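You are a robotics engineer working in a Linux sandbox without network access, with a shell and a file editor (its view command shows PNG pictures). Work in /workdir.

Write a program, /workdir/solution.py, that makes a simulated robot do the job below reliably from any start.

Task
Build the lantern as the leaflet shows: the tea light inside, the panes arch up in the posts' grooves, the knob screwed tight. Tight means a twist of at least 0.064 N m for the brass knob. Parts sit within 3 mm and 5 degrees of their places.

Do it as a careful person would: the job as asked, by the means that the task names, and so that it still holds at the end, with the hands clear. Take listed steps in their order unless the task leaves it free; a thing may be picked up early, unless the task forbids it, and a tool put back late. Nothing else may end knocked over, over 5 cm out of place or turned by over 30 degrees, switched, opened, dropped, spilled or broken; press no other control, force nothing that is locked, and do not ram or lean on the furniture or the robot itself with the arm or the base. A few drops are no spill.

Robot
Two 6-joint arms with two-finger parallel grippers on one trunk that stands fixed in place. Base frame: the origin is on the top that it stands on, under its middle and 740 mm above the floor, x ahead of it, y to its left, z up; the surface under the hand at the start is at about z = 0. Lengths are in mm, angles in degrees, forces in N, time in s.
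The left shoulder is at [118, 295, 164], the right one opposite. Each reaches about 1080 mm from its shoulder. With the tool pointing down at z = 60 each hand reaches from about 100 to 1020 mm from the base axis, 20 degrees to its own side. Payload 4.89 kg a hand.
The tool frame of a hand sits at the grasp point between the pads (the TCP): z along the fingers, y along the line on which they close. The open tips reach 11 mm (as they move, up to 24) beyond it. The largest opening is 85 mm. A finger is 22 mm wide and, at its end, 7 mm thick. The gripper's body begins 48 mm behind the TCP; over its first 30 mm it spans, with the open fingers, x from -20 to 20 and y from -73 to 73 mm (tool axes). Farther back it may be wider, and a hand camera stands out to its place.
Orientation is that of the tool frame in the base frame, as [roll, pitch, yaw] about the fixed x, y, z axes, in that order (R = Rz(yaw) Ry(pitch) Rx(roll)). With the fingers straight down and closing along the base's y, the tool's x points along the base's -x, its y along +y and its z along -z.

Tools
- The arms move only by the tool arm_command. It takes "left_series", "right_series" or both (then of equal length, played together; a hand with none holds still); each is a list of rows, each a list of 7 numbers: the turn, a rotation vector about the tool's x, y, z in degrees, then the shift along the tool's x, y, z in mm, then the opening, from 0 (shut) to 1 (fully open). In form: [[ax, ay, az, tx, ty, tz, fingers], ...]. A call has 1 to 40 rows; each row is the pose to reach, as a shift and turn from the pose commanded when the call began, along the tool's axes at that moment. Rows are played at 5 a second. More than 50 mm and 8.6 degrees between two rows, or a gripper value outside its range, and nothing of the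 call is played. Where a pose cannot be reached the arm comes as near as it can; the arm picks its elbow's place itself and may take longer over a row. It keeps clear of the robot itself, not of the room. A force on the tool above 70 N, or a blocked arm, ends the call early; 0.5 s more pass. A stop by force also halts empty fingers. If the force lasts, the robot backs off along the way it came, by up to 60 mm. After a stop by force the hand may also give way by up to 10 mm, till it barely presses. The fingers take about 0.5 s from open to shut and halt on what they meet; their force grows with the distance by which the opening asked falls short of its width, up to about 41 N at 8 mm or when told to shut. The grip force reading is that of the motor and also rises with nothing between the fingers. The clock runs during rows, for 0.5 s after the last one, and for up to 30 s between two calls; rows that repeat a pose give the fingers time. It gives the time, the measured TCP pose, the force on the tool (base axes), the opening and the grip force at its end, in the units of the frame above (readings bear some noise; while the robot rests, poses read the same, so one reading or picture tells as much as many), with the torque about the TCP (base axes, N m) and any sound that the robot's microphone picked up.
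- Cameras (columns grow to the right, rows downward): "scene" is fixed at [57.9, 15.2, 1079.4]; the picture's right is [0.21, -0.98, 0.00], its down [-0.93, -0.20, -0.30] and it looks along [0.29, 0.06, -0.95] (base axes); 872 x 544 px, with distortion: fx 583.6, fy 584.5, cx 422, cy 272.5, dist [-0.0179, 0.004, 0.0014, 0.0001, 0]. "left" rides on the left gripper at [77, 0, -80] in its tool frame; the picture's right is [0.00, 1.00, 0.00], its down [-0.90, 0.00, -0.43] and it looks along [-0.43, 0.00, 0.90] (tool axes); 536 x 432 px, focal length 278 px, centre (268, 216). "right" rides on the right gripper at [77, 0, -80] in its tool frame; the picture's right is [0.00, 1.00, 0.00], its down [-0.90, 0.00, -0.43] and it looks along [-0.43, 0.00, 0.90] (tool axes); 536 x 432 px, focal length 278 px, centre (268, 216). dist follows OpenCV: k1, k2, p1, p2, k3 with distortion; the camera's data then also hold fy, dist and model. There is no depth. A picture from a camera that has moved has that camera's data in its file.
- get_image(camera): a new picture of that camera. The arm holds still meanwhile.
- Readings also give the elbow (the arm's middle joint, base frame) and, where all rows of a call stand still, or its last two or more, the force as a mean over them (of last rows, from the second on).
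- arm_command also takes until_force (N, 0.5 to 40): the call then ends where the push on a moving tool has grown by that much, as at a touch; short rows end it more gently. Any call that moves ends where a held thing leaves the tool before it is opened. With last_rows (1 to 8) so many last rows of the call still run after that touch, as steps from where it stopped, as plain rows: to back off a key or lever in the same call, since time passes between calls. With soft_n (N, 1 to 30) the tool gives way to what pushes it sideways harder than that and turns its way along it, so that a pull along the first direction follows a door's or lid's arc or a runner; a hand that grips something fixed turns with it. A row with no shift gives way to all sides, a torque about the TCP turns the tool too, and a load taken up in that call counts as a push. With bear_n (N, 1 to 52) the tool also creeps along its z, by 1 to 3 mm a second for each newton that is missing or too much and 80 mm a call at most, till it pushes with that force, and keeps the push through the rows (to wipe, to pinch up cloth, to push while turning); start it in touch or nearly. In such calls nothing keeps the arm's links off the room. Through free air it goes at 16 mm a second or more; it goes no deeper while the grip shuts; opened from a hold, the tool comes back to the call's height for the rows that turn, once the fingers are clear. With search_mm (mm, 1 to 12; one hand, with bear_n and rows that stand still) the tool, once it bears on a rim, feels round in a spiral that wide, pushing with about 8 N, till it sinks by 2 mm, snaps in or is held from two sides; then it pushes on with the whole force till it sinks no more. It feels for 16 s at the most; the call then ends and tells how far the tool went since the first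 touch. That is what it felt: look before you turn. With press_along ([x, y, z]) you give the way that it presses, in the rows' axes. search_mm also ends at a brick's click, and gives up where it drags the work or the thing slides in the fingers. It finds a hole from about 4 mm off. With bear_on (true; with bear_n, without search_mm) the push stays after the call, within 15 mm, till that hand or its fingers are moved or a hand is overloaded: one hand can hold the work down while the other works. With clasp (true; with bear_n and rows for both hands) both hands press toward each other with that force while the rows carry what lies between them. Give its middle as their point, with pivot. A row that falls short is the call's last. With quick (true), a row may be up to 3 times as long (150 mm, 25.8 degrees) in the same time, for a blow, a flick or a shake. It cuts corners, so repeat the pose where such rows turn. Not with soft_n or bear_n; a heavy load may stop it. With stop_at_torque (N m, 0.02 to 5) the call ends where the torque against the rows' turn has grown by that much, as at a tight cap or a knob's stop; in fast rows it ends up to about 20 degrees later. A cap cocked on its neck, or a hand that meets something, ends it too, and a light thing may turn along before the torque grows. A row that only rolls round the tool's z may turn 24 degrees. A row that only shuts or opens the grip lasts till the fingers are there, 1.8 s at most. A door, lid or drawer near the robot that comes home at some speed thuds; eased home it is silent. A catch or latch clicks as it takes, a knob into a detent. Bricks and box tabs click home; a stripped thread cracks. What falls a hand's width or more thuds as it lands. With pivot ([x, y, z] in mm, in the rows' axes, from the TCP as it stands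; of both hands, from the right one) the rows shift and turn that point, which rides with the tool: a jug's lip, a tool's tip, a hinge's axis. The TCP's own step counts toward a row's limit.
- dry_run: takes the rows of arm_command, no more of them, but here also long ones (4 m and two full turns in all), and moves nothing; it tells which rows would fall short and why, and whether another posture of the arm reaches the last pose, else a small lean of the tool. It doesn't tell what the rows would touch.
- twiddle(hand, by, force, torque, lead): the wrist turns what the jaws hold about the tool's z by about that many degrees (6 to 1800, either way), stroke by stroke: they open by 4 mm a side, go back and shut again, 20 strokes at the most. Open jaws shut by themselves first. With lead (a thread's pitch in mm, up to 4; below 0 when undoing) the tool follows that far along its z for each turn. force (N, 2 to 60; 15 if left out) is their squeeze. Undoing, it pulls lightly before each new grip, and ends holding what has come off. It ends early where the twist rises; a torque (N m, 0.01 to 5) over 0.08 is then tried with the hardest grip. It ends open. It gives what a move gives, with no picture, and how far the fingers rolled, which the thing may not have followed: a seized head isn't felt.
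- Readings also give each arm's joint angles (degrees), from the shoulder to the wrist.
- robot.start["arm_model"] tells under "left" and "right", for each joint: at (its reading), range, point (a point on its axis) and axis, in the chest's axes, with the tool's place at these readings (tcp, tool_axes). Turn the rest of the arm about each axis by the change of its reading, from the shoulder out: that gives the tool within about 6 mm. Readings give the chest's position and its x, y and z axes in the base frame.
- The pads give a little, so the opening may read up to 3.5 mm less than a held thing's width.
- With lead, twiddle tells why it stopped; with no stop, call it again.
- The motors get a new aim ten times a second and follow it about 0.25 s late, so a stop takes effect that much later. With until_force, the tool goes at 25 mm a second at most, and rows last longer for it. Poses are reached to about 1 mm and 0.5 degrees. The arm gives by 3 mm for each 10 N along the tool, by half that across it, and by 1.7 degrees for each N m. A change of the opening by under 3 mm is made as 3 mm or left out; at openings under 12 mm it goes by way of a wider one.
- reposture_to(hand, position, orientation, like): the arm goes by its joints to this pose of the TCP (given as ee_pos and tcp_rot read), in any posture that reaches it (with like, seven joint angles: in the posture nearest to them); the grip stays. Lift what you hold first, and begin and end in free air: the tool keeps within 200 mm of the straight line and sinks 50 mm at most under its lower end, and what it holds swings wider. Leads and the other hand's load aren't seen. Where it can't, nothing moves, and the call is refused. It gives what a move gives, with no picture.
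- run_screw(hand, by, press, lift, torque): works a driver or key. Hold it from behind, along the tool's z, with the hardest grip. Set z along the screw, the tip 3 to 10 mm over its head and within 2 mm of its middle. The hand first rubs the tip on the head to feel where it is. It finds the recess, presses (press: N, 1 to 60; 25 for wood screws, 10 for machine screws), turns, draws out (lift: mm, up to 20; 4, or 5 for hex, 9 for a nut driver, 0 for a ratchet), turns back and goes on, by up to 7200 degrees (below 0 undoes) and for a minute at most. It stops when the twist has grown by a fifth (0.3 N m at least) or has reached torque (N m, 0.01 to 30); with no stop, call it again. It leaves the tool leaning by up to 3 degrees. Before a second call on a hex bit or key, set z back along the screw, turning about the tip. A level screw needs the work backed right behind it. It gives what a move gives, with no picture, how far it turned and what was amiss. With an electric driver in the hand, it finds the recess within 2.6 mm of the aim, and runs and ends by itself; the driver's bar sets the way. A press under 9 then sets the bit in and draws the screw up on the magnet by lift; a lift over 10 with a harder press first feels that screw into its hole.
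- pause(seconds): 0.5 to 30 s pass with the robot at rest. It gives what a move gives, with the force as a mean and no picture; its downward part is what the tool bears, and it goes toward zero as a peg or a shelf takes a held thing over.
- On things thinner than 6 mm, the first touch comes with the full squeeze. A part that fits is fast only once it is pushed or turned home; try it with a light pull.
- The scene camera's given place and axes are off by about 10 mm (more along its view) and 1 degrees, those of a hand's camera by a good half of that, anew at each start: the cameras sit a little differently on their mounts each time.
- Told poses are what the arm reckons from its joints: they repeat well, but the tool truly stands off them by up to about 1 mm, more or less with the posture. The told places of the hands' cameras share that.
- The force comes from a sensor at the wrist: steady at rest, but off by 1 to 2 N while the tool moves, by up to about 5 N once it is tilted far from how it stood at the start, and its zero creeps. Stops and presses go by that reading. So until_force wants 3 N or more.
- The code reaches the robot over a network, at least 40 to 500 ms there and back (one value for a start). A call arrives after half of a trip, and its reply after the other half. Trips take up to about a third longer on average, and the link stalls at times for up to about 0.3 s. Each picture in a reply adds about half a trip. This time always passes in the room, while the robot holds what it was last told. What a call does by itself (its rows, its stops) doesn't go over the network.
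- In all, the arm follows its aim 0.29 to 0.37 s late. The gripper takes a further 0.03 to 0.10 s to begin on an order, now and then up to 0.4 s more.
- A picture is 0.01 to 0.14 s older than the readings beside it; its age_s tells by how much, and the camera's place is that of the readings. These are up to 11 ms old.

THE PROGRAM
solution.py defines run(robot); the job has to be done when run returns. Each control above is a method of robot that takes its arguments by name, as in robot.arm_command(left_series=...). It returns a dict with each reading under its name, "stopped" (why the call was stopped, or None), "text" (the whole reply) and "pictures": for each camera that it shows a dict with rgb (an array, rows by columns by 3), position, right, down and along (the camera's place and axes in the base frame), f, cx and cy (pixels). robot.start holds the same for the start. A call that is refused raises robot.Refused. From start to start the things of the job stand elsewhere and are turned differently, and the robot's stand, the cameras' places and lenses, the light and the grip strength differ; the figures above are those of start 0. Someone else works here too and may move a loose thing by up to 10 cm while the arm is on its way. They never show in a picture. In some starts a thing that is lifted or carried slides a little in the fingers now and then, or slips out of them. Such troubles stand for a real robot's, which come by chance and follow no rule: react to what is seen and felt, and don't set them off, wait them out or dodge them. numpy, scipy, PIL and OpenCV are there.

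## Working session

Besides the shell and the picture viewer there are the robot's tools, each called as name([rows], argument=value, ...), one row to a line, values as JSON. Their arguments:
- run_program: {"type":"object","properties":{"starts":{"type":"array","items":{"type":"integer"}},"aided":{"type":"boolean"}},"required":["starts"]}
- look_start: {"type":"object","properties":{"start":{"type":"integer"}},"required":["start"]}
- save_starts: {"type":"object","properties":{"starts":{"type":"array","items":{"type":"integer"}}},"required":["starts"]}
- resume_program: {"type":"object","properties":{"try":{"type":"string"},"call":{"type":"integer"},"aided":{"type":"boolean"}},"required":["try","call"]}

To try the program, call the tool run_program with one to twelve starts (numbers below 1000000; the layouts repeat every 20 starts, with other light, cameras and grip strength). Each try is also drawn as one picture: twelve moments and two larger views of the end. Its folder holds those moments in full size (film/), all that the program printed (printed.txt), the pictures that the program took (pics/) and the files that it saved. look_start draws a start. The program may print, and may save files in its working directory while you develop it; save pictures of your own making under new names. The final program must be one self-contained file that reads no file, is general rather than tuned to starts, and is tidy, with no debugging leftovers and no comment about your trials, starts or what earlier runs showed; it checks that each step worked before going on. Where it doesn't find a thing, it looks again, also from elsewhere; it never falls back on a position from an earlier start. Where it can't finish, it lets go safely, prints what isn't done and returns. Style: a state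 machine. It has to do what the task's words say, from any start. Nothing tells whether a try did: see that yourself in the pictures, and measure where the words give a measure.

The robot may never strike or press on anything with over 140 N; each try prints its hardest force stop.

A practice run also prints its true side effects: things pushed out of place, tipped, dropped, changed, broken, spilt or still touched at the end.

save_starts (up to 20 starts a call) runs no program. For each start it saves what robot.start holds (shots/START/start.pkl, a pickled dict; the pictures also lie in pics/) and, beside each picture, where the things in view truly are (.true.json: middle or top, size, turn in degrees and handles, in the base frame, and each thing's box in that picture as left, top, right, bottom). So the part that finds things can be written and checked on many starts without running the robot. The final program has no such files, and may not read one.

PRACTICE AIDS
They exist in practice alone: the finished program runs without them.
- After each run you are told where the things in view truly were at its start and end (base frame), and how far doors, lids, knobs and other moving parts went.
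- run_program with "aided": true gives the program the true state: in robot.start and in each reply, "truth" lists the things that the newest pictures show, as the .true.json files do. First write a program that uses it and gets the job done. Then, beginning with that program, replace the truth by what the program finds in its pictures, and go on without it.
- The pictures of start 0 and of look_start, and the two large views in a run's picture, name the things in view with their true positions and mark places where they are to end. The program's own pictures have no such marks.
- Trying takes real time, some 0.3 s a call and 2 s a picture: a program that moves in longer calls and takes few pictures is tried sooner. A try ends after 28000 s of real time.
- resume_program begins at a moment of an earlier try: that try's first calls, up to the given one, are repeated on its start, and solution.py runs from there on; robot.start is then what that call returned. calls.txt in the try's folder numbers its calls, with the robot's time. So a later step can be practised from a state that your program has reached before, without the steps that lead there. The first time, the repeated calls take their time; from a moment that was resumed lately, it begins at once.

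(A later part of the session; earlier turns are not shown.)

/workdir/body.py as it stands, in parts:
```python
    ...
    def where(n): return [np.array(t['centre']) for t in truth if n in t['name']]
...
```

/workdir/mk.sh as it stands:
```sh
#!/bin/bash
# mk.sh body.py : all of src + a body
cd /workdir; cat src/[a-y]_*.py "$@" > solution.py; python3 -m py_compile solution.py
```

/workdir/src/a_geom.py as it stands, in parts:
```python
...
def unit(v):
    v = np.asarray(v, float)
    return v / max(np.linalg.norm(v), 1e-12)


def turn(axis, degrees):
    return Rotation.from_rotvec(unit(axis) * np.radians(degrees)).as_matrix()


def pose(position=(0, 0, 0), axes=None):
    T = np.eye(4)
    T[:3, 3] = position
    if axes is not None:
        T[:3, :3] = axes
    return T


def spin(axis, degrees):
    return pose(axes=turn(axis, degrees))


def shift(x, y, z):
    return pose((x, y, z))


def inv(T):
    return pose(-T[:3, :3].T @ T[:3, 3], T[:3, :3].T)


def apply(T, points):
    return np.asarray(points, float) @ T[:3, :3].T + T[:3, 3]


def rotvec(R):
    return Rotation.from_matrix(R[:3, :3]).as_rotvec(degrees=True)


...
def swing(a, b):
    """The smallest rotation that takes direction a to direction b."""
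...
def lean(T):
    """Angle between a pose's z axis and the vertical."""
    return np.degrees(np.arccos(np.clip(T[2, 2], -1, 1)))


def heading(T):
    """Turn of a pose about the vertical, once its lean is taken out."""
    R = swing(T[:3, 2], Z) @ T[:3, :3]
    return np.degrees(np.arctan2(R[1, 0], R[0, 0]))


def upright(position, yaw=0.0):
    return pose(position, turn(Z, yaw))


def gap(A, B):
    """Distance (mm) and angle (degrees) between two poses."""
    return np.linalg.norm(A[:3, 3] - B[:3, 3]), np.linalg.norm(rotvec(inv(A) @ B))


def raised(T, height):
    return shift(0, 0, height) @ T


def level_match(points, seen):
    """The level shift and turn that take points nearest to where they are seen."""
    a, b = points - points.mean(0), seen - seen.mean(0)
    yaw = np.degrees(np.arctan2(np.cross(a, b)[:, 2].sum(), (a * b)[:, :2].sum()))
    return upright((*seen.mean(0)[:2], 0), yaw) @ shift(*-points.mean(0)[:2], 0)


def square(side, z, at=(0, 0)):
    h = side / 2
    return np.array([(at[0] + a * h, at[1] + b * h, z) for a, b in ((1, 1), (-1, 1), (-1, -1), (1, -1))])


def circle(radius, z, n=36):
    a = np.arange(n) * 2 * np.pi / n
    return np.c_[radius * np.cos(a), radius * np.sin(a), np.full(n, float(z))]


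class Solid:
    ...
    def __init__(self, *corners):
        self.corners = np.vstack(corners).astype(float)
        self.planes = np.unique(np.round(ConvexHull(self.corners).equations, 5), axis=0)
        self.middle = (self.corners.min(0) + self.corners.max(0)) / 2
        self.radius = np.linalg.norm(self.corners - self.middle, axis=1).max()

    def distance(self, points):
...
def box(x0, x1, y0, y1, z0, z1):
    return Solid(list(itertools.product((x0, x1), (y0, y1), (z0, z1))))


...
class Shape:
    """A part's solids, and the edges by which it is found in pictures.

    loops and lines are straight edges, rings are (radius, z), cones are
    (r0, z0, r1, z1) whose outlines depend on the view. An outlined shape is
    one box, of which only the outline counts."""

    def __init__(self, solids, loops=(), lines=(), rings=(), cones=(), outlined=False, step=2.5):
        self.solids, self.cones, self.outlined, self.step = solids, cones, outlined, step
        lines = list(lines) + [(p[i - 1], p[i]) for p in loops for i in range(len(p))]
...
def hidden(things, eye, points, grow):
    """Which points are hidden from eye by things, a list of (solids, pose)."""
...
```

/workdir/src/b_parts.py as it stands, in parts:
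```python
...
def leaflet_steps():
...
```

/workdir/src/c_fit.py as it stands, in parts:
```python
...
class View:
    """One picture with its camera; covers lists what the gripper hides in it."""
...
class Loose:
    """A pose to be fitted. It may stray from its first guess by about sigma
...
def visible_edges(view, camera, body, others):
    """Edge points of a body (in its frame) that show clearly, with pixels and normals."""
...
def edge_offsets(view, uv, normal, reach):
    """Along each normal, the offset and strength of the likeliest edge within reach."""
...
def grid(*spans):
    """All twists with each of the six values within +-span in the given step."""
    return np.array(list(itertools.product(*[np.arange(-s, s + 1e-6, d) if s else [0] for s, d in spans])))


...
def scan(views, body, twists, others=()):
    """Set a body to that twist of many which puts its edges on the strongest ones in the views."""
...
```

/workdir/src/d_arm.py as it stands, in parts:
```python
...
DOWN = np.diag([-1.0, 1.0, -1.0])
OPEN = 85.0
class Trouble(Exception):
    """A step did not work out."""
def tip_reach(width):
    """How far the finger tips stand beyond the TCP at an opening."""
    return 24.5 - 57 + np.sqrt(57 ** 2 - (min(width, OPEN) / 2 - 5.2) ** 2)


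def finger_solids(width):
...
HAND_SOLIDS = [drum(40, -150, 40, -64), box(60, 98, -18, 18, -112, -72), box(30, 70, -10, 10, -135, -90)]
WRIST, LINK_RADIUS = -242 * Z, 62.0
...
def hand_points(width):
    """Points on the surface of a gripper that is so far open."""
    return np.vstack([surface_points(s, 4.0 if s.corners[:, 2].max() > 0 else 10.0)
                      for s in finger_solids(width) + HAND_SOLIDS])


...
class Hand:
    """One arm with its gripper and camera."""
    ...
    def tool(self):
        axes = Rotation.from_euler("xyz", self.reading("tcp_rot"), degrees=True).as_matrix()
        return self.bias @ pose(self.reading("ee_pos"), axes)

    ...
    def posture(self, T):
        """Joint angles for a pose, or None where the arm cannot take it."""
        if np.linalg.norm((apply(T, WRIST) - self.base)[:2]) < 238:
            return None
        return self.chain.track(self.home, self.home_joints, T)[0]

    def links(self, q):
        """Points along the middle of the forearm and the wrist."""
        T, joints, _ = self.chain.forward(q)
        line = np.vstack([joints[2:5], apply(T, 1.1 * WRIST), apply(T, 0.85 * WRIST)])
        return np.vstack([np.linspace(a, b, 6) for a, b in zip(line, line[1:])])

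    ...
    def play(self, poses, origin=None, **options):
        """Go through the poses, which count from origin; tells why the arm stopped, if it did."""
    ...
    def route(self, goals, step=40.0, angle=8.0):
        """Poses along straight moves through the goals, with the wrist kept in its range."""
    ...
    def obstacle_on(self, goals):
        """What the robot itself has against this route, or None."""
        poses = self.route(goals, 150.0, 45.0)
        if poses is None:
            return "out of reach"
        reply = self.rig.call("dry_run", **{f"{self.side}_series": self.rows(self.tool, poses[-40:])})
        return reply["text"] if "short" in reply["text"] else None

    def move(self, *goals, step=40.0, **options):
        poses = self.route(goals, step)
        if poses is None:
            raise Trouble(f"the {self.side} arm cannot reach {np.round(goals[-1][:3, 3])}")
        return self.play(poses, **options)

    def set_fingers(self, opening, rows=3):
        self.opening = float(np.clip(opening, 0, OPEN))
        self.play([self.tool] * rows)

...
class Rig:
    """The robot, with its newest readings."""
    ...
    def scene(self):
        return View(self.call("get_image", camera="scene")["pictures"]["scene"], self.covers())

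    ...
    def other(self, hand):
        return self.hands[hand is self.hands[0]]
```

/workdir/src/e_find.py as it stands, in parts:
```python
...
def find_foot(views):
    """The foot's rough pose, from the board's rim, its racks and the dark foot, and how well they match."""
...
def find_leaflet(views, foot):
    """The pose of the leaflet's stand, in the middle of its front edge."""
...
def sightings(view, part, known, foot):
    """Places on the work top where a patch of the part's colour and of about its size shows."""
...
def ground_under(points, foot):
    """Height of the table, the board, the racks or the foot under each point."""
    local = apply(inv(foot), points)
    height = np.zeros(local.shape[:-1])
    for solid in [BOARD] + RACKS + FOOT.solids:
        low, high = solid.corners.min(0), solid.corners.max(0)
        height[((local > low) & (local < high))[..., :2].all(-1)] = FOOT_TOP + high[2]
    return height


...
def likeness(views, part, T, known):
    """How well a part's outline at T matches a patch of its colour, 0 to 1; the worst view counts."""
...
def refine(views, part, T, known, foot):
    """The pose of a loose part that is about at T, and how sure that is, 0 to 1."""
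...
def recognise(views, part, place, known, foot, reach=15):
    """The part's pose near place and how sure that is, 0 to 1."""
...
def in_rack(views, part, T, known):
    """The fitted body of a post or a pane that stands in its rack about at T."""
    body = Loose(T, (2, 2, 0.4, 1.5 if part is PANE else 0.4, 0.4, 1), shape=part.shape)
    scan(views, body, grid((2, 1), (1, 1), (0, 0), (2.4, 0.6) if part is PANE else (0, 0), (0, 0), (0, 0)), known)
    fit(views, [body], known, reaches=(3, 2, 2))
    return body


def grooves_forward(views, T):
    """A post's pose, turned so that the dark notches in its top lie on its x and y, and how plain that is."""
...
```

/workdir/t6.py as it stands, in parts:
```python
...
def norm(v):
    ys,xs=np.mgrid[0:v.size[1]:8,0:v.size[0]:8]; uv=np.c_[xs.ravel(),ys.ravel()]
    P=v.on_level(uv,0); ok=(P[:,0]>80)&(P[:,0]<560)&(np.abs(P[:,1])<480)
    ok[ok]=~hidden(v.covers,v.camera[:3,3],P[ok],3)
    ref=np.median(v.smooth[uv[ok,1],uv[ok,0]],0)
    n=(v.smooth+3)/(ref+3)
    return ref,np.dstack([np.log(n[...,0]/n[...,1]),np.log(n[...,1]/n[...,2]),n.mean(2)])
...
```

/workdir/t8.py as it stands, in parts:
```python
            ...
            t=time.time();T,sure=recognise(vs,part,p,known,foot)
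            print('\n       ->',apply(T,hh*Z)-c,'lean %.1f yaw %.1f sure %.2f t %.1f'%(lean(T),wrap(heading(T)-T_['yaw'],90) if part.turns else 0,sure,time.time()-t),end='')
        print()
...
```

View /workdir/v/a.png

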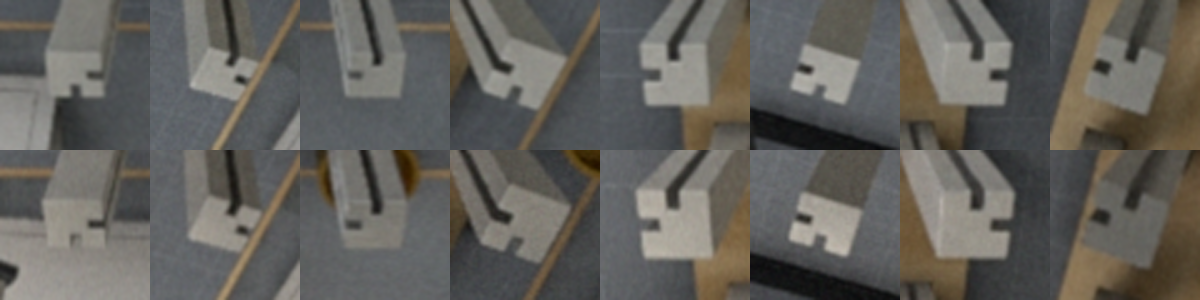

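```bash
cd /workdir; cat > src/f_world.py <<'EOF'

# ------------------------------------------------------------------ the work place

MAST = box(-200, 75, -75, 75, 0, 1200)
BOUNDS = [box(350, 450, -900, 900, -29, 1200), box(-600, 450, 775, 875, -29, 1200)]
CARRY_HEIGHT = 85.0


class Thing:
    """One part of the kit and where it was last seen."""

    def __init__(self, part, T=None):
        self.part, self.pose = part, T
        self.racked = T is not None


class World:
    """What is known to stand where."""

    def __init__(self, foot, leaflet):
        self.foot, self.leaflet = foot, leaflet
        self.things = [Thing(part) for part in (FRAME, ROOF, HOLDER, LIGHT, KNOB)]
        for part, stands, yaw in ((POST, POST_STANDS, 0), (PANE, PANE_STANDS, 90)):
            self.things += [Thing(part, foot @ upright((x, y, BOARD_TOP - FOOT_TOP), yaw)) for x, y in stands]

    def move_foot(self, foot):
        for thing in self.things:
            if thing.racked:
                thing.pose = foot @ inv(self.foot) @ thing.pose
        self.foot = foot

    def known(self, *without):
        """The solids that stand on the work top, with their poses."""
        return ([(FOOT.solids + RACKS, self.foot), ([LEAFLET], self.leaflet)]
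                + [(t.part.shape.solids, t.pose) for t in self.things if t.pose is not None and t not in without])

    def room(self, points, *without, enough=30.0):
        """How far points keep from everything, up to enough."""
        least = min(enough, points[:, 2].min())
        for solids, T in self.known(*without) + [([BOARD] + BOUNDS, self.foot), ([MAST], np.eye(4))]:
            local = apply(inv(T), points)
            for solid in solids:
                near = ((local > solid.low - least) & (local < solid.high + least)).all(1)
                if near.any():
                    least = min(least, solid.distance(local[near]).min())
                if least <= 0:
                    return 0.0
        return least


class Pilot:
    """Finds poses and ways on which a hand and its load keep clear of the world."""

    def __init__(self, world):
        self.world = world

    def room_at(self, hand, T, width, *without):
        """The room round a gripper at T; 0 where the arm cannot be there."""
        room = self.world.room(apply(T, hand_points(round(width))), *without)
        if room > 0:
            q = hand.posture(T)
            if q is None or self.world.room(hand.links(q), *without, enough=LINK_RADIUS) < LINK_RADIUS:
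                return 0.0
        return room

    def is_clear(self, hand, goals, load):
        """Whether the way through the goals has room; near its ends it need have no more than they have."""
        poses = hand.route(goals, 25.0, 12.0)
        if poses is None:
            return False
        points = np.vstack([hand_points(round(max(hand.width, hand.opening))), load])
        ends = [(T, self.world.room(apply(T, points)), apply(T, points)[:, 2].min()) for T in (hand.tool, goals[-1])]
        for T in poses:
            spread = apply(T, points)
            away = [np.linalg.norm((T - end)[:2, 3]) + gap(T, end)[1] for end, _, _ in ends]
            room = min(25, *[0.7 * at_end + 0.4 * d for (_, at_end, _), d in zip(ends, away)])
            height = min(CARRY_HEIGHT, *[low - 3 + d for (_, _, low), d in zip(ends, away)])
            if spread[:, 2].min() < height or self.world.room(spread) < room:
                return False
        return True

    def way(self, hand, goal, onward=(), load=()):
        """Goals that lead a hand to a pose from which it can go onward, or None."""
        start, load = hand.tool, np.reshape(load, (-1, 3))
        top = max(start[2, 3], goal[2, 3])
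        hub = pose(apply(self.world.foot, (0, 100 * hand.outward, 0)), goal[:3, :3])
        ways = [[goal]] + [[raised(T, height - T[2, 3]) for T in (start, *via, goal)] + [goal]
                           for via in ([], [hub]) for height in np.arange(top, max(top, 400) + 1, 35)]
        for goals in itertools.islice((goals for goals in ways if self.is_clear(hand, goals, load)), 0, 9, 2):
            if not hand.obstacle_on(goals + list(onward)):
                return goals
        return None

    def go(self, hand, goal, onward=(), load=()):
        """Take a hand to a pose, if there is a way."""
        goals = self.way(hand, goal, onward, load)
        if goals is not None:
            stopped = hand.move(*goals)
            if stopped:
                raise Trouble(stopped)
        return goals is not None

    def park(self, hand):
        """Take a hand out of the other's way."""
        spot = hand.home.copy()
        spot[1, 3] = hand.outward * max(abs(spot[1, 3]), hand.outward * self.world.foot[1, 3] + 330)
        if gap(hand.tool, spot)[0] > 10 and not self.go(hand, spot):
            raise Trouble(f"the {hand.side} arm finds no way aside")

    def look_at(self, hand, points, without=(), across=None, distance=190.0):
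        """A picture of points from a free place, if there is one; across is a level direction not to look along."""
        target, options = points.mean(0), []
        for yaw, tilt, far, aside in itertools.product(range(0, 360, 30), (0, 15, -15, 30, -30), (1, 1.3, 1.7),
                                                       ((0, 0), (0, -0.3), (0.4, 0), (-0.4, 0))):
            axes = turn(Z, yaw) @ turn(Y, tilt) @ DOWN
            sight = axes @ hand.mount[:3, :3] @ unit((*aside, 1))
            eye = target - far * distance * sight
            T = pose(eye - axes @ hand.mount[:3, 3], axes)
            cost = (0.6 * abs(tilt) + 60 * (far - 1) + 30 * np.linalg.norm(aside) + 0.08 * gap(T, hand.tool)[1]
                    + 300 * max(0, -sight[2] - 0.95))
            if across is not None:
                cost += 70 * (unit(sight * (1, 1, 0)) @ unit(across * (1, 1, 0))) ** 2
            options.append((cost, T, eye))
        known = self.world.known(*without)
        usable = (T for _, T, eye in sorted(options, key=lambda option: option[0])
                  if hidden(known, eye, points, 0).mean() < 0.25 and self.room_at(hand, T, hand.opening) > 24)
        for T in itertools.islice(usable, 0, 60, 5):
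            if self.go(hand, T):
                return hand.look()
        return None
EOF
python3 - <<'EOF'
p='/workdir/src/a_geom.py'; s=open(p).read()
s=s.replace('''        self.middle = (self.corners.min(0) + self.corners.max(0)) / 2
        self.radius = np.linalg.norm(self.corners - self.middle, axis=1).max()
''','''        self.low, self.high = self.corners.min(0), self.corners.max(0)
        self.middle = (self.low + self.high) / 2
''')
open(p,'w').write(s)
p='/workdir/src/e_find.py'; s=open(p).read()
s=s.replace('''        low, high = solid.corners.min(0), solid.corners.max(0)
        height[((local > low) & (local < high))[..., :2].all(-1)] = FOOT_TOP + high[2]
''','''        height[((local > solid.low) & (local < solid.high))[..., :2].all(-1)] = FOOT_TOP + solid.high[2]
''')
open(p,'w').write(s)
EOF
cat > src/g_build.py <<'EOF'

# ------------------------------------------------------------------ the job

SURE = 0.6
SPARE_OPENING = 18.0


def grip_pose(part, yaw, flip, tilt):
    """The tool in the frame of a part that it holds."""
    a = np.radians(tilt)
    rise = part.grip_depth * (np.cos(a) - 1) + 11 * abs(np.sin(a))
    return (spin(Z, yaw) @ shift(0, part.grip_y, part.grip_z + rise) @ spin(Z, flip) @ spin(Y, tilt)
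            @ pose(axes=DOWN) @ shift(0, 0, part.grip_depth - tip_reach(part.width)))


def grips(part):
    yaws = np.arange(0, 360, 360 / part.turns if part.turns else 15)
    return [(abs(tilt), grip_pose(part, yaw, flip, tilt))
            for yaw in yaws for flip in ((0, 180) if part.grip_y else (0,)) for tilt in (0, 8, -8, 16, -16, 24, -24, 32, -32)]


class Builder:
    """The state machine: each state is a method that returns the next one."""

    def __init__(self, robot):
        self.rig = Rig(robot)
        self.refused = robot.Refused
        self.steps = leaflet_steps()
        self.world = self.pilot = None
        self.step = self.thing = self.hand = self.hold = None
        self.views = []
        self.troubles = 0

    def run(self):
        state = self.survey
        while state:
            try:
                state = state()
            except (Trouble, self.refused) as trouble:
                print("trouble:", trouble)
                self.troubles += 1
                state = None

    # ---- getting to know the place

    def survey(self):
        for hand in self.rig.hands:
            hand.move(raised(hand.tool, 380 - hand.tool[2, 3]), hand.home)
        views = [hand.look() for hand in self.rig.hands] + [self.rig.scene()]
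        foot, match = find_foot(views)
        if match < 0.45:
            raise Trouble("the lantern's foot is not in sight")
        self.world = World(foot, find_leaflet(views[:2], foot))
        self.pilot = Pilot(self.world)
        for hand in self.rig.hands:
            self.take_over(hand)
            self.calibrate(hand)
        for hand, view in zip(self.rig.hands, views):
            view.camera = hand.bias @ view.tool @ hand.mount
        for thing in self.world.things:
            if thing.pose is None:
                thing.pose = self.spot(thing, views[:2])[0]
        return self.choose

    def take_over(self, hand):
        self.pilot.park(self.rig.other(hand))
        self.hand = hand

    def calibrate(self, hand):
        """Find how the hand's camera sits, from pictures of the foot, and the foot with it."""
        world = self.world
        top = world.foot[:3, 3]
        poses = [pose(top + place, turn(Z, yaw) @ DOWN) for place, yaw in
                 (((-20, 0, 270), 0), ((0, 0, 130), -100), ((0, 70, 170), 0), ((0, -70, 170), 0), ((0, 0, 130), 100))]
        for axes, distance in ((turn(Y, 25) @ DOWN, 250), (turn(X, -25 * hand.outward) @ DOWN, 270)):
            poses.append(pose(top - axes @ apply(hand.mount, distance * Z), axes))
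        views, wobbles = [], []
        for T in poses:
            if self.pilot.go(hand, T):
                view = hand.look()
                seen = Loose(world.foot, (4, 4, 4, 0.5, 0.5, 1), shape=FOOT)
                scan([view], seen, grid((26, 2), (26, 2), (20, 4), (0, 0), (0, 0), (2, 2)))
                wobbles.append(Loose(np.eye(4), (0.3, 0.3, 0.3, 0.05, 0.05, 0.05)))
                offset = inv(view.camera) @ world.foot @ inv(seen.pose) @ view.camera
                wobbles[-1].x = np.r_[offset[:3, 3], rotvec(offset)]
                views.append(view)
        foot = Loose(world.foot, (8, 8, 1, 0, 0, 2), shape=FOOT)
        mount = Loose(np.eye(4), (6, 6, 9, 0.6, 0.6, 0.5))
        fit(views, [foot], reaches=(5, 8, 5, 3, 2, 2), cameras=[[mount, wobble] for wobble in wobbles])
        if len(views) < 4 or foot.support < 0.5:
            raise Trouble(f"the {hand.side} camera does not show the foot well")
        hand.mount = hand.mount @ mount.pose
        if hand is self.rig.hands[0]:
            world.move_foot(upright((*foot.pose[:2, 3], FOOT_TOP), heading(foot.pose)))
        hand.bias = world.foot @ inv(foot.pose) @ hand.bias

    def spot(self, thing, views):
        """The likeliest pose of a loose thing in any of the views, and how sure it is."""
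        known, foot = self.world.known(thing), self.world.foot
        found = [recognise([view], thing.part, place, known, foot)
                 for view in views for place in sightings(view, thing.part, known, foot)[:3]]
        T, sure = max(found, key=lambda f: f[1], default=(None, 0.0))
        return (T if sure > SURE else None), sure

    # ---- one part after another

    def choose(self):
        self.step = next((step for step in self.steps if step.thing is None), None)
        if self.step is None:
            return self.finish
        built = [step.thing for step in self.steps]
        spare = [t for t in self.world.things if t.part is self.step.part and t not in built]
        self.thing = spare[0]
        return self.find

    def hands_for(self, place):
        return sorted(self.rig.hands, key=lambda hand: -hand.outward * place[1])

    def find(self):
        thing, world = self.thing, self.world
        if thing.pose is None:
            return self.search
        part, known = thing.part, world.known(thing)
        points = apply(thing.pose, part.points[::12])
        points = points[points[:, 2] > 40] if thing.racked else points
        for hand in self.hands_for(thing.pose[:3, 3]):
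            self.take_over(hand)
            hand.opening = OPEN
            first = self.pilot.look_at(hand, points, [thing], across=thing.pose[:3, 0] if part is PANE else None)
            if first:
                break
        else:
            raise Trouble(f"no hand can look at the {part.name}")
        self.views = [first]
        if thing.racked:
            thing.pose = in_rack(self.views, part, thing.pose, known).pose
            if part is POST:
                thing.pose = grooves_forward(self.views, thing.pose)[0]
            return self.approach
        thing.pose = self.spot(thing, self.views)[0]
        if thing.pose is None:
            return self.search
        second = self.pilot.look_at(hand, apply(thing.pose, part.points[::12]), [thing],
                                    across=thing.pose[:3, 3] - first.camera[:3, 3])
        if second:
            self.views.append(second)
            T, sure = recognise(self.views, part, apply(thing.pose, part.middle), known, world.foot, reach=6)
            if sure < SURE:
                return self.find
            thing.pose = T
        return self.approach

    def search(self):
        for hand in self.rig.hands:
            self.pilot.go(hand, hand.home)
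        views = [hand.look() for hand in self.rig.hands]
        self.thing.pose = self.spot(self.thing, views)[0]
        if self.thing.pose is None:
            for x, y in itertools.product((-110, 60), (-250, 0, 250)):
                points = apply(self.world.foot, square(120, 0, (x, y)))
                self.take_over(self.hands_for(points.mean(0))[0])
                view = self.pilot.look_at(self.hand, points, self.world.things, distance=280)
                self.thing.pose = self.spot(self.thing, [view])[0] if view else None
                if self.thing.pose is not None:
                    break
            else:
                raise Trouble(f"the {self.thing.part.name} is not in sight")
        return self.find

    def seats(self, hand, hold):
        """The ways of seating the part that suit a hand which holds it so, the best first, as turns about the seat."""
        part, options = self.step.part, []
        for yaw in [0] if part is POST else np.arange(0, 360, 360 / part.turns if part.turns else 30):
            T = self.world.foot @ self.step.seat @ spin(Z, yaw) @ inv(hold)
            room = self.pilot.room_at(hand, T, part.width + 12, self.thing)
            if room > 1.5:
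                options.append((abs(hand.posture(T)[-1]) / 10 - min(room, 10), yaw))
        return [yaw for _, yaw in sorted(options)]

    def approach(self):
        thing, part, hand = self.thing, self.thing.part, self.hand
        if thing.racked:
            thing.pose = upright(thing.pose[:3, 3], heading(thing.pose))
        opening = part.width + SPARE_OPENING
        options = []
        for tilt, grip in grips(part):
            T = thing.pose @ grip
            options.append((tilt + 0.5 * (180 - lean(T)) + 0.03 * gap(T, hand.tool)[1], grip))
        usable = []
        for cost, grip in sorted(options, key=lambda option: option[0]):
            if usable and cost > min(c for c, _ in usable):
                break
            T = thing.pose @ grip
            room = min(self.pilot.room_at(hand, T @ shift(0, 0, -back), opening, thing) for back in (0, 20, 40))
            if room > 2 and self.seats(hand, inv(grip)):
                usable.append((cost + 3 * max(0, 8 - room), grip))
        hand.opening = opening
        back = part.shape.corners[:, 2].max() - part.grip_z + part.grip_depth + 18
        for _, grip in sorted(usable, key=lambda option: option[0]):
            T = thing.pose @ grip
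            if self.pilot.go(hand, T @ shift(0, 0, -back), [T]):
                self.hold = inv(grip)
                return self.grasp
        raise Trouble(f"no way to take hold of the {part.name}")

    def grasp(self):
        thing, part, hand, world = self.thing, self.thing.part, self.hand, self.world
        known = world.known(thing)
        self.views.append(hand.look())
        if thing.racked:
            T = in_rack(self.views, part, thing.pose, known).pose
            thing.pose = upright(T[:3, 3], heading(T))
        else:
            if likeness(self.views[-1:], part, thing.pose, known) < 0.5:
                return self.find
            T = refine(self.views, part, thing.pose, known, world.foot)[0]
            thing.pose = pose(T[:3, 3], swing(thing.pose[:3, 2], T[:3, 2]) @ thing.pose[:3, :3]) if not part.turns else T
        T = thing.pose @ inv(self.hold)
        back = gap(hand.tool, T)[0]
        if hand.move(T @ shift(0, 0, 5 - back), T, step=5, until_force=6):
            raise Trouble(f"the fingers met something on the way to the {part.name}")
        hand.set_fingers(0)
        if not part.width - 4 < hand.width < part.width + 2.5 or hand.width < 0.6:
            raise Trouble(f"the fingers missed the {part.name}")
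        thing.pose, thing.racked = None, False
        hand.move(raised(T, 25), step=5)
        return self.carry

    def check_hold(self, view):
        """See how the part sits in the fingers."""
        part = self.thing.part
        guess = view.tool @ self.hold
        body = Loose(guess, (1.5, 0.3, 0.7, 0.3, 1.5, 0.3), view.tool @ shift(0, 0, 12), part.shape)
        fit([view], [body], self.world.known(), reaches=(4, 3, 2, 2))
        self.hold = inv(view.tool) @ body.pose
        return body

    def seat_in(self, view):
        """Where the step's seat is, by a picture of the foot and of the parts that carry it."""
        world, step = self.world, self.step
        load = [(self.thing.part.shape.solids, view.tool @ self.hold)] if self.thing.pose is None else []
        foot = Loose(world.foot, (1, 1, 0.7, 0.1, 0.1, 0.2), shape=FOOT)
        fit([view], [foot], world.known()[1:] + load, reaches=(4, 3, 2, 2))
        seat = foot.pose @ step.seat
        if not step.carriers:
            return seat
        things = [carrier.thing for carrier in step.carriers]
        bodies = [Loose(foot.pose @ inv(world.foot) @ t.pose, (0.7, 0.7, 0.3, 0.4, 0.4, 0.7), shape=t.part.shape) for t in things]
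        fit([view], bodies, world.known(*things) + load, reaches=(3, 2, 2))
        top = square(16, things[0].part.hull[0].high[2])
        planned = np.vstack([apply(foot.pose @ carrier.seat, top) for carrier in step.carriers])
        seen = np.vstack([apply(body.pose, top) for body in bodies])
        return level_match(planned, seen) @ seat

    def carry(self):
        hand, part = self.hand, self.thing.part
        self.check_hold(hand.look())
        for yaw in self.seats(hand, self.hold):
            seat = self.world.foot @ self.step.seat @ spin(Z, yaw)
            over = raised(seat, part.entry + 25) @ inv(self.hold)
            if self.pilot.go(hand, over, [seat @ inv(self.hold)], apply(self.hold, part.points)):
                self.hold = self.hold @ spin(Z, -yaw)
                return self.insert
        raise Trouble(f"no way to bring the {part.name} to its place")

    def insert(self):
        hand, part = self.hand, self.thing.part
        for height in (4, 3):
            view = hand.look()
            self.check_hold(view)
            seat = self.seat_in(view)
            hand.move(raised(seat, part.entry + height) @ inv(self.hold), step=8)
        T = seat @ inv(self.hold)
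        for dx, dy in [(0, 0), (0.7, 0), (-0.7, 0), (0, 0.7), (0, -0.7), (1.4, 0), (-1.4, 0)]:
            aim = T @ shift(dx, dy, 0)
            heights = np.r_[part.entry + np.arange(3, -3, -1.0), np.arange(part.entry - 3, 3, -4.0), np.arange(2, -8, -1.0)]
            stopped = hand.play([raised(aim, h) for h in heights], until_force=4)
            above = (hand.tool - T)[2, 3]
            print("insert", part.name, dx, dy, "above", round(above, 2), hand.force, stopped)
            if above < part.entry - 3:
                return self.screw if part is KNOB else self.release
            hand.move(raised(T, part.entry + 4))
        if part is KNOB:
            return self.screw
        raise Trouble(f"the {part.name} does not go in")

    def screw(self):
        reply = self.rig.call("twiddle", hand=self.hand.side, by=1800, torque=0.1, lead=1.0)
        print(reply["text"])
        return self.release

    def release(self):
        hand, thing = self.hand, self.thing
        T = hand.tool @ self.hold
        hand.set_fingers(thing.part.width + 12)
        hand.move(raised(hand.tool, 55), step=10)
        body = Loose(self.world.foot @ self.step.seat, (1, 1, 1, 0.5, 0.5, 1), shape=thing.part.shape)
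        fit([hand.look()], [body], self.world.known(), reaches=(5, 3, 2, 2))
        print("seated", thing.part.name, body.x, body.support, (inv(body.guess) @ T)[:3, 3])
        thing.pose, self.step.thing = body.pose, thing
        return self.choose

    def finish(self):
        for hand in self.rig.hands:
            self.pilot.park(hand)


def run(robot):
    Builder(robot).run()
EOF
cat > tail.py <<'EOF'


# ---- development hooks
import pickle, time, os, sys, traceback
np.set_printoptions(precision=2, suppress=True, linewidth=170)
RESUME = None
LOG = dict(calls=0, shots=[], fits=0)
_call, _fit = Rig.call, fit


def call(self, name, **a):
    LOG['calls'] += 1
    r = _call(self, name, **a)
    if r.get('stopped') and 'as much as was asked' not in r['stopped']: print('   STOP', name, r['stopped'][:200])
    if name == 'dry_run' and 'short' in r['text']: print('   dry:', r['text'][:150])
    return r
Rig.call = call


def draw(view, bodies, others):
    k = 2
    im = cv2.resize((255 * (view.rgb[:, :, ::-1] / 255.) ** 0.75).astype(np.uint8), None, fx=k, fy=k, interpolation=cv2.INTER_CUBIC)
    for b in bodies:
        rest = list(others) + [(o.shape.solids, o.pose) for o in bodies if o is not b]
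        p, uv, n = visible_edges(view, view.camera, b, rest)
        if not len(p): continue
        off, st = edge_offsets(view, uv, n, 2)
        for q, o, s in zip(uv, off, st):
            cv2.circle(im, tuple(np.round(((q + .5) * k - .5) * 16).astype(int)), 14, (0, 255, 0) if (s > 1.5 and abs(o) < 0.8) else (0, 0, 255), -1, cv2.LINE_AA, 4)
    return im


def fit(views, bodies, others=(), reaches=(8, 5, 3, 2), cameras=None):
    _fit(views, bodies, others, reaches, cameras)
    who = sys._getframe(1).f_code.co_name
    if who not in ('refit',):
        for b in bodies: print('     fit', who, 'pic', getattr(views[-1], 'n', '?'), b.x, 'sup %.2f/%d' % (b.support, b.seen), 'sd', b.spread)
        if cameras: print('     mount', cameras[0][0].x, cameras[0][0].spread)
        elif who in ('check_hold', 'seat_in', 'release', 'verify'):
            LOG['fits'] += 1
            cv2.imwrite('f%03d_%s_%s.jpg' % (getattr(views[-1], 'n', 0), who, LOG['fits']), draw(views[-1], bodies, others))


_look = Hand.look
def look(self):
    v = _look(self)
    v.n = len(LOG['shots']); v.truth = self.rig.read.get('truth'); v.side = self.side; v.call = LOG['calls']
    LOG['shots'].append(dict(rgb=v.rgb, camera=v.camera, tool=v.tool, focal=v.focal, centre=v.centre, side=v.side, truth=v.truth,
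                             widths=[h.width for h in self.rig.hands], tools=[h.tool for h in self.rig.hands]))
    return v
Hand.look = look

STATES = 'survey choose find search approach grasp carry insert screw release verify finish recover restage inspect'.split()
def traced(name):
    inner = getattr(Builder, name)
    def state(self):
        t = time.process_time()
        print('[%s] call %d t=%.0f %s %s' % (name, LOG['calls'], self.rig.read['time'], self.thing.part.name if self.thing else '', self.hand.side if self.hand else ''))
        save(self, name)
        try:
            return inner(self)
        finally:
            if time.process_time() - t > 3: print('   cpu %.1f' % (time.process_time() - t))
            if self.thing and self.thing.pose is not None and name in ('find', 'search', 'release'):
                T = self.thing.pose; c = apply(T, self.thing.part.shape.corners[:, 2].max() / 2 * Z)
                tr = [t for t in self.rig.read.get('truth') or [] if self.thing.part.name in t['name']]
                print('   at', c, 'lean %.1f yaw %.1f' % (lean(T), heading(T)), [(t['centre'], t['tilt'], t['yaw']) for t in sorted(tr, key=lambda t: np.linalg.norm(t['centre'] - c))[:1]])
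    setattr(Builder, name, state)
for n in STATES:
    if hasattr(Builder, n): traced(n)

PARTS = dict((p.name, p) for p in (HOLDER, LIGHT, POST, PANE, FRAME, ROOF, KNOB))
SAVED = {}
class Keep(pickle.Pickler):
    def persistent_id(self, o):
        if isinstance(o, Part): return ('part', o.name)
        if o is LOG.get('robot') or o is LOG['robot'].Refused: return ('robot', o is LOG['robot'])
        if isinstance(o, View): return ('view', getattr(o, 'n', -1))
        if isinstance(o, type) and o.__name__ in globals() and globals()[o.__name__] is o and o.__module__ == Builder.__module__: return ('class', o.__name__)
def save(b, name):
    import io
    f = io.BytesIO(); read = b.rig.read; b.rig.read = {k: v for k, v in read.items() if k != 'pictures'}
    try: Keep(f).dump(b.__dict__)
    finally: b.rig.read = read
    SAVED[LOG['calls']] = (name, f.getvalue(), len(LOG['shots']))
def view_of(s, n):
    v = View(dict(rgb=s['rgb'], right=s['camera'][:3, 0], down=s['camera'][:3, 1], along=s['camera'][:3, 2], position=s['camera'][:3, 3], f=s['focal'][0], fy=s['focal'][1], cx=s['centre'][0] + .5, cy=s['centre'][1] + .5),
             [(finger_solids(w) + HAND_SOLIDS[:1], T) for w, T in zip(s['widths'], s['tools'])])
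    v.tool, v.n, v.truth, v.side = s['tool'], n, s['truth'], s['side']
    return v
def restore(path, call, robot):
    import io
    d = pickle.load(open(path, 'rb')); name, blob, n = d['saved'][call]
    class Get(pickle.Unpickler):
        def persistent_load(self, p):
            return {'part': lambda: PARTS[p[1]], 'robot': lambda: robot if p[1] else getattr(robot, 'Refused', Exception), 'class': lambda: globals()[p[1]],
                    'view': lambda: view_of(d['shots'][p[1]], p[1]) if p[1] >= 0 else None}[p[0]]()
    b = Builder.__new__(Builder); b.__dict__.update(Get(io.BytesIO(blob)).load())
    LOG['calls'], LOG['shots'] = call, d['shots'][:n]
    SAVED.update({k: v for k, v in d['saved'].items() if k <= call})
    return b, name


def run(robot):
    LOG['robot'] = robot
    try:
        if RESUME:
            b, name = restore(RESUME[0], RESUME[1], robot)
            b.rig.read.update(robot.start)
            for old, new in zip(b.steps, leaflet_steps()): old.seat = new.seat
            b.survey, real = getattr(b, name), b.survey
            first = b.survey
            def once():
                del b.__dict__['survey']
                return first()
            b.survey = once
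        else:
            b = Builder(robot)
        b.run()
    except Exception:
        print(traceback.format_exc())
    finally:
        pickle.dump(dict(saved=SAVED, shots=LOG['shots']), open('state.pkl', 'wb'))
        print('calls', LOG['calls'], 'pictures', len(LOG['shots']), 'cpu %.0f' % time.process_time())
EOF
./mk.sh tail.py && echo ok
```

```text
ok
```

run_program(starts=[2], aided=true)

```text
start 2: the program ran to its end; ended at 235 s after 164 calls; force stops 0; side effects: lantern post2 is still touched; picture: runs/007_start2/film.png
truly, at the start (base frame, mm): brass candle holder middle [282.0, 286.0, 19.0], turned -133.0 degrees; battery tea light middle [219.0, -27.0, 32.0], turned -49.0 degrees; grooved post middle [375.0, 255.0, 69.0], turned -90.0 degrees; grooved post middle [445.0, 255.0, 69.0], turned 0.0 degrees; grooved post middle [375.0, 185.0, 69.0], turned 0.0 degrees; grooved post middle [445.0, 185.0, 69.0], turned -180.0 degrees; stamped acetate pane middle [448.0, -160.0, 61.0], turned -90.0 degrees; stamped acetate pane middle [378.0, -160.0, 61.0], turned -90.0 degrees; stamped acetate pane middle [448.0, -270.0, 61.0], turned -90.0 degrees; stamped acetate pane middle [378.0, -270.0, 61.0], turned -90.0 degrees; square lantern frame middle [295.0, -140.0, 16.0], turned -90.0 degrees; lantern roof middle [292.0, -272.0, 38.0], turned -90.0 degrees; brass knob middle [236.0, 139.0, 22.0], turned -168.0 degrees; lantern leaflet middle [638.0, -56.0, 133.0], turned -89.0 degrees; lantern foot middle [385.0, 5.0, 19.0], turned -90.0 degrees; lantern board middle [375.0, 5.0, 14.0], turned -90.0 degrees
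truly, at the end (base frame, mm): brass candle holder middle [385.0, 5.0, 32.0], turned -133.0 degrees; battery tea light middle [385.0, 5.0, 52.0], turned -19.0 degrees; grooved post middle [375.0, 255.0, 69.0], turned -90.0 degrees; grooved post middle [345.0, 45.0, 74.0], turned 90.0 degrees; grooved post middle [375.0, 184.0, 93.0], turned 0.0 degrees; grooved post middle [425.0, 45.0, 74.0], turned 0.0 degrees; stamped acetate pane middle [448.0, -160.0, 61.0], turned -90.0 degrees; stamped acetate pane middle [378.0, -160.0, 61.0], turned -90.0 degrees; stamped acetate pane middle [448.0, -270.0, 61.0], turned -90.0 degrees; stamped acetate pane middle [378.0, -270.0, 61.0], turned -90.0 degrees; square lantern frame middle [295.0, -140.0, 16.0], turned -90.0 degrees; lantern roof middle [292.0, -272.0, 38.0], turned -90.0 degrees; brass knob middle [236.0, 139.0, 22.0], turned -168.0 degrees; lantern foot middle [385.0, 5.0, 19.0], turned -90.0 degrees; lantern board middle [375.0, 5.0, 14.0], turned -90.0 degrees; lantern leaflet middle [638.0, -56.0, 133.0], turned -89.0 degrees
0.57  0.2  -0.07 -0.16] sup 0.86/468 sd [0.11 0.15 0.18 0.09 0.06 0.36]
[carry] call 139 t=205 post left
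     fit check_hold pic 40 [ 0.47  0.27  0.65  0.35 -0.25 -0.01] sup 0.91/146 sd [0.32 0.07 0.42 0.07 0.12 0.28]
[insert] call 142 t=210 post left
     fit check_hold pic 41 [-0.39 -0.04  0.41 -0.19  0.14  0.01] sup 1.00/146 sd [0.25 0.06 0.34 0.06 0.11 0.27]
     fit seat_in pic 41 [ 0.32  0.17 -0.72  0.   -0.06 -0.  ] sup 0.96/255 sd [0.08 0.09 0.23 0.1  0.08 0.06]
     fit check_hold pic 42 [-0.06  0.    0.11  0.01  0.03 -0.  ] sup 1.00/146 sd [0.25 0.06 0.34 0.06 0.11 0.27]
     fit seat_in pic 42 [ 0.56  0.13 -0.57  0.   -0.03  0.03] sup 0.94/234 sd [0.09 0.13 0.29 0.1  0.08 0.06]
insert post 0 0 above -0.79 [-0.2 -0.4  1.1] stopped in row 15 (left hand): the force on the tool changed by as much as was asked; the commanded pose now lies on the row's line, as far along as the tool got
[release] call 147 t=217 post left
     fit release pic 43 [-0.36  0.69 -1.41  0.04 -0.02 -0.1 ] sup 1.00/192 sd [0.11 0.42 0.47 0.24 0.06 0.35]
seated post [-0.36  0.69 -1.41  0.04 -0.02 -0.1 ] 1.0 [-0.59  0.86 -1.37]
   at [345.32  45.45  73.59] lean 0.0 yaw -90.1 [([345.0, 45.0, 74.0], 0, 90.0)]
[choose] call 150 t=221 post left
[find] call 150 t=221 post left
     fit in_rack pic 44 [ 0.71 -0.49 -0.27 -0.28 -0.42  0.91] sup 0.88/197 sd [0.53 0.13 0.33 0.07 0.28 0.51]
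   at [374.91 184.88  68.73] lean 0.5 yaw -179.1 [([375.0, 185.0, 69.0], 0, 0.0)]
[approach] call 153 t=223 post left
[grasp] call 155 t=226 post left
     fit in_rack pic 45 [ 0.57 -0.23 -0.23  0.22 -0.01 -0.1 ] sup 0.95/389 sd [0.37 0.1  0.26 0.05 0.21 0.36]
[carry] call 159 t=232 post left
     fit check_hold pic 46 [-0.89  0.21  0.81 -0.16  0.1   0.09] sup 0.98/147 sd [0.27 0.07 0.36 0.06 0.12 0.28]
   dry: left hand would fall short: row 6, 7, 8 (row 6: joint 6 at its end (1 is at the shoulder); short by 7.0 mm and 48.0 degrees; another posture of the ar
   dry: left hand would fall short: row 7, 8, 9, 10 (row 7: joint 6 at its end (1 is at the shoulder); short by 7.0 mm and 48.0 degrees; another posture of th
   dry: left hand would fall short: row 6, 7, 8, 9 (row 6: joint 6 at its end (1 is at the shoulder); short by 2.0 mm and 32.0 degrees; another posture of the
   dry: left hand would fall short: row 7, 8, 9, 10, 11 (row 7: joint 6 at its end (1 is at the shoulder); short by 2.0 mm and 32.0 degrees; another posture o
trouble: no way to bring the post to its place
calls 164 pictures 47 cpu 32
```

```bash
cd /workdir; cut -c1-190 runs/007_start2/printed.txt | head -120; tail -5 runs/007_start2/calls.txt | cut -c1-300; ls runs/007_start2 | head -50
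```

```text
[survey] call 0 t=0  
     fit calibrate pic 8 [ 8.68 -2.92  0.09  0.   -0.    0.01] sup 0.98/2134 sd [0.18 0.19 0.55 0.   0.   0.16]
     mount [-4.53  5.81  7.61 -0.23 -0.25 -0.15] [0.34 0.37 0.51 0.06 0.08 0.14]
     fit calibrate pic 15 [ 0.35 -0.27  0.27  0.   -0.   -0.14] sup 0.98/2223 sd [0.19 0.18 0.56 0.   0.   0.16]
     mount [-0.67 -0.51 -4.15 -0.07 -0.88  0.09] [0.39 0.4  0.52 0.06 0.09 0.15]
   cpu 19.3
[choose] call 51 t=67  right
[find] call 51 t=67 candle holder right
[search] call 51 t=67 candle holder right
   at [282.45 285.31  19.07] lean 0.0 yaw -0.0 [([282.0, 286.0, 19.0], 0, -133.0)]
[find] call 57 t=82 candle holder right
   at [281.94 285.92  18.76] lean 0.1 yaw 0.0 [([282.0, 286.0, 19.0], 0, -133.0)]
[approach] call 65 t=90 candle holder left
[grasp] call 67 t=94 candle holder left
[carry] call 71 t=101 candle holder left
     fit check_hold pic 21 [-0.23  0.39  1.29  0.11  1.32 -0.  ] sup 0.64/160 sd [0.12 0.06 0.18 0.21 0.18 0.3 ]
[insert] call 74 t=106 candle holder left
     fit check_hold pic 22 [-0.19  0.05  0.31  0.18 -0.11 -0.  ] sup 0.69/162 sd [0.12 0.05 0.18 0.2  0.2  0.3 ]
     fit seat_in pic 22 [ 0.06  0.14 -0.02 -0.01  0.01 -0.05] sup 0.92/173 sd [0.06 0.04 0.08 0.08 0.08 0.05]
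     fit check_hold pic 23 [ 0.09  0.06 -0.11  0.15  0.07 -0.  ] sup 0.64/163 sd [0.1  0.05 0.16 0.2  0.17 0.3 ]
     fit seat_in pic 23 [ 0.38  0.07 -0.62 -0.04  0.09 -0.03] sup 0.90/230 sd [0.03 0.04 0.06 0.07 0.07 0.04]
insert candle holder 0 0 above -2.52 [ 0.4 -0.6  1.2] stopped in row 14 (left hand): the force on the tool changed by as much as was asked; the commanded pose now lies on the row's line, as 
[release] call 79 t=113 candle holder left
     fit release pic 24 [-0.46  0.39 -0.73  0.02 -0.01 -0.  ] sup 0.54/144 sd [0.21 0.14 0.28 0.36 0.35 1.  ]
seated candle holder [-0.46  0.39 -0.73  0.02 -0.01 -0.  ] 0.5416666666666666 [ 0.84  0.05 -3.14]
   at [384.21   5.46  33.27] lean 0.0 yaw 0.0 [([385.0, 5.0, 32.0], 0, -133.0)]
[choose] call 82 t=116 candle holder left
[find] call 82 t=116 tea light left
   at [218.24 -27.01  30.83] lean 20.2 yaw 1.6 [([219.0, -27.0, 32.0], 22, -49.0)]
[approach] call 90 t=128 tea light right
[grasp] call 92 t=135 tea light right
[carry] call 96 t=142 tea light right
     fit check_hold pic 28 [ 0.09  0.18 -0.04  0.05 -1.54  0.03] sup 0.94/71 sd [0.21 0.07 0.25 0.24 0.24 0.29]
[insert] call 99 t=145 tea light right
     fit check_hold pic 29 [-0.1  -0.13  0.06  0.06  0.08  0.03] sup 0.96/69 sd [0.2  0.07 0.31 0.24 0.19 0.29]
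     fit seat_in pic 29 [ 0.01  0.18 -0.05 -0.01  0.01  0.13] sup 0.94/187 sd [0.05 0.05 0.14 0.09 0.09 0.05]
     fit seat_in pic 29 [ 0.01 -0.52  0.    0.06  0.    0.  ] sup 0.65/52 sd [0.16 0.16 0.29 0.39 0.39 0.7 ]
     fit check_hold pic 30 [ 0.04  0.14 -0.07 -0.1   0.76 -0.04] sup 0.94/83 sd [0.17 0.06 0.26 0.23 0.21 0.29]
     fit seat_in pic 30 [-0.05  0.17  0.04 -0.01  0.    0.05] sup 0.92/191 sd [0.04 0.05 0.12 0.09 0.09 0.05]
     fit seat_in pic 30 [ 0.02 -0.56  0.03  0.06  0.01 -0.  ] sup 0.63/52 sd [0.16 0.16 0.29 0.39 0.39 0.7 ]
insert tea light 0 0 above -2.6 [2.3 0.  2.1] stopped in row 18 (right hand): the force on the tool changed by as much as was asked; the commanded pose now lies on the row's line, as far alo
[release] call 104 t=153 tea light right
     fit release pic 31 [-0.45  0.22 -2.06 -0.1   0.06  0.  ] sup 0.95/59 sd [0.3  0.29 0.43 0.47 0.46 1.  ]
seated tea light [-0.45  0.22 -2.06 -0.1   0.06  0.  ] 0.9491525423728814 [-0.44  0.2  -2.58]
   at [384.26   5.35  51.94] lean 0.1 yaw 0.0 [([385.0, 5.0, 52.0], 0, -19.0)]
[choose] call 107 t=157 tea light right
[find] call 107 t=157 post right
     fit in_rack pic 32 [ 0.8  -0.16 -0.36 -0.07 -0.44 -0.07] sup 0.99/200 sd [0.5  0.11 0.31 0.06 0.25 0.37]
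   at [444.98 185.01  68.64] lean 0.4 yaw -0.1 [([445.0, 185.0, 69.0], 0, 180.0)]
[approach] call 112 t=164 post left
[grasp] call 114 t=166 post left
     fit in_rack pic 33 [ 0.49 -0.04 -0.56 -0.11 -0.51  0.17] sup 1.00/391 sd [0.35 0.08 0.25 0.04 0.19 0.29]
[carry] call 118 t=173 post left
     fit check_hold pic 34 [0.1  0.26 0.11 0.11 0.42 0.09] sup 0.97/144 sd [0.28 0.07 0.38 0.06 0.12 0.28]
[insert] call 122 t=181 post left
     fit check_hold pic 35 [ 0.48  0.09 -0.35 -0.02 -0.18  0.05] sup 1.00/144 sd [0.25 0.07 0.34 0.06 0.11 0.27]
     fit seat_in pic 35 [-0.55  0.22 -0.81  0.01 -0.04  0.01] sup 0.90/256 sd [0.09 0.09 0.22 0.1  0.08 0.07]
     fit check_hold pic 36 [ 0.08  0.01 -0.14  0.02 -0.02  0.03] sup 1.00/144 sd [0.25 0.07 0.34 0.06 0.11 0.27]
     fit seat_in pic 36 [-0.46 -0.37 -0.92  0.    0.01  0.02] sup 0.80/240 sd [0.09 0.1  0.21 0.1  0.08 0.06]
insert post 0 0 above -0.71 [ 1.3 -0.4  1. ] stopped in row 16 (left hand): the force on the tool changed by as much as was asked; the commanded pose now lies on the row's line, as far along
[release] call 127 t=188 post left
     fit release pic 37 [ 0.35  0.29 -1.67 -0.19 -0.07  0.03] sup 0.99/191 sd [0.43 0.12 0.44 0.06 0.25 0.36]
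seated post [ 0.35  0.29 -1.67 -0.19 -0.07  0.03] 0.9947643979057592 [ 0.72  0.35 -1.64]
   at [424.39  44.6   73.33] lean 0.2 yaw -180.0 [([425.0, 45.0, 74.0], 0, 0.0)]
[choose] call 130 t=192 post left
[find] call 130 t=192 post left
     fit in_rack pic 38 [-0.92 -1.07 -0.36 -0.23  0.17  0.89] sup 0.82/268 sd [0.58 0.33 0.36 0.16 0.28 0.46]
   at [443.9  254.26  68.64] lean 0.3 yaw -179.1 [([445.0, 255.0, 69.0], 0, 0.0)]
[approach] call 133 t=195 post left
[grasp] call 135 t=198 post left
     fit in_rack pic 39 [-1.04 -0.45  0.57  0.2  -0.07 -0.16] sup 0.86/468 sd [0.11 0.15 0.18 0.09 0.06 0.36]
[carry] call 139 t=205 post left
     fit check_hold pic 40 [ 0.47  0.27  0.65  0.35 -0.25 -0.01] sup 0.91/146 sd [0.32 0.07 0.42 0.07 0.12 0.28]
[insert] call 142 t=210 post left
     fit check_hold pic 41 [-0.39 -0.04  0.41 -0.19  0.14  0.01] sup 1.00/146 sd [0.25 0.06 0.34 0.06 0.11 0.27]
     fit seat_in pic 41 [ 0.32  0.17 -0.72  0.   -0.06 -0.  ] sup 0.96/255 sd [0.08 0.09 0.23 0.1  0.08 0.06]
     fit check_hold pic 42 [-0.06  0.    0.11  0.01  0.03 -0.  ] sup 1.00/146 sd [0.25 0.06 0.34 0.06 0.11 0.27]
     fit seat_in pic 42 [ 0.56  0.13 -0.57  0.   -0.03  0.03] sup 0.94/234 sd [0.09 0.13 0.29 0.1  0.08 0.06]
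insert post 0 0 above -0.79 [-0.2 -0.4  1.1] stopped in row 15 (left hand): the force on the tool changed by as much as was asked; the commanded pose now lies on the row's line, as far along
[release] call 147 t=217 post left
     fit release pic 43 [-0.36  0.69 -1.41  0.04 -0.02 -0.1 ] sup 1.00/192 sd [0.11 0.42 0.47 0.24 0.06 0.35]
seated post [-0.36  0.69 -1.41  0.04 -0.02 -0.1 ] 1.0 [-0.59  0.86 -1.37]
   at [345.32  45.45  73.59] lean 0.0 yaw -90.1 [([345.0, 45.0, 74.0], 0, 90.0)]
[choose] call 150 t=221 post left
[find] call 150 t=221 post left
     fit in_rack pic 44 [ 0.71 -0.49 -0.27 -0.28 -0.42  0.91] sup 0.88/197 sd [0.53 0.13 0.33 0.07 0.28 0.51]
   at [374.91 184.88  68.73] lean 0.5 yaw -179.1 [([375.0, 185.0, 69.0], 0, 0.0)]
[approach] call 153 t=223 post left
[grasp] call 155 t=226 post left
     fit in_rack pic 45 [ 0.57 -0.23 -0.23  0.22 -0.01 -0.1 ] sup 0.95/389 sd [0.37 0.1  0.26 0.05 0.21 0.36]
[carry] call 159 t=232 post left
     fit check_hold pic 46 [-0.89  0.21  0.81 -0.16  0.1   0.09] sup 0.98/147 sd [0.27 0.07 0.36 0.06 0.12 0.28]
   dry: left hand would fall short: row 6, 7, 8 (row 6: joint 6 at its end (1 is at the shoulder); short by 7.0 mm and 48.0 degrees; another posture of the ar
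   dry: left hand would fall short: row 7, 8, 9, 10 (row 7: joint 6 at its end (1 is at the shoulder); short by 7.0 mm and 48.0 degrees; another posture of th
   dry: left hand would fall short: row 6, 7, 8, 9 (row 6: joint 6 at its end (1 is at the shoulder); short by 2.0 mm and 32.0 degrees; another posture of the
   dry: left hand would fall short: row 7, 8, 9, 10, 11 (row 7: joint 6 at its end (1 is at the shoulder); short by 2.0 mm and 32.0 degrees; another posture o
trouble: no way to bring the post to its place
calls 164 pictures 47 cpu 32
160 232.7 s get_image
161 233.3 s dry_run
162 233.9 s dry_run
163 234.6 s dry_run
164 235.1 s dry_run
calls.txt
f021_check_hold_1.jpg
f022_check_hold_2.jpg
f022_seat_in_3.jpg
f023_check_hold_4.jpg
f023_seat_in_5.jpg
f024_release_6.jpg
f028_check_hold_7.jpg
f029_check_hold_8.jpg
f029_seat_in_10.jpg
f029_seat_in_9.jpg
f030_check_hold_11.jpg
f030_seat_in_12.jpg
f030_seat_in_13.jpg
f031_release_14.jpg
f034_check_hold_15.jpg
f035_check_hold_16.jpg
f035_seat_in_17.jpg
f036_check_hold_18.jpg
f036_seat_in_19.jpg
f037_release_20.jpg
f040_check_hold_21.jpg
f041_check_hold_22.jpg
f041_seat_in_23.jpg
f042_check_hold_24.jpg
f042_seat_in_25.jpg
f043_release_26.jpg
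f046_check_hold_27.jpg
film
film.png
pics
printed.txt
solution.py
state.pkl
```

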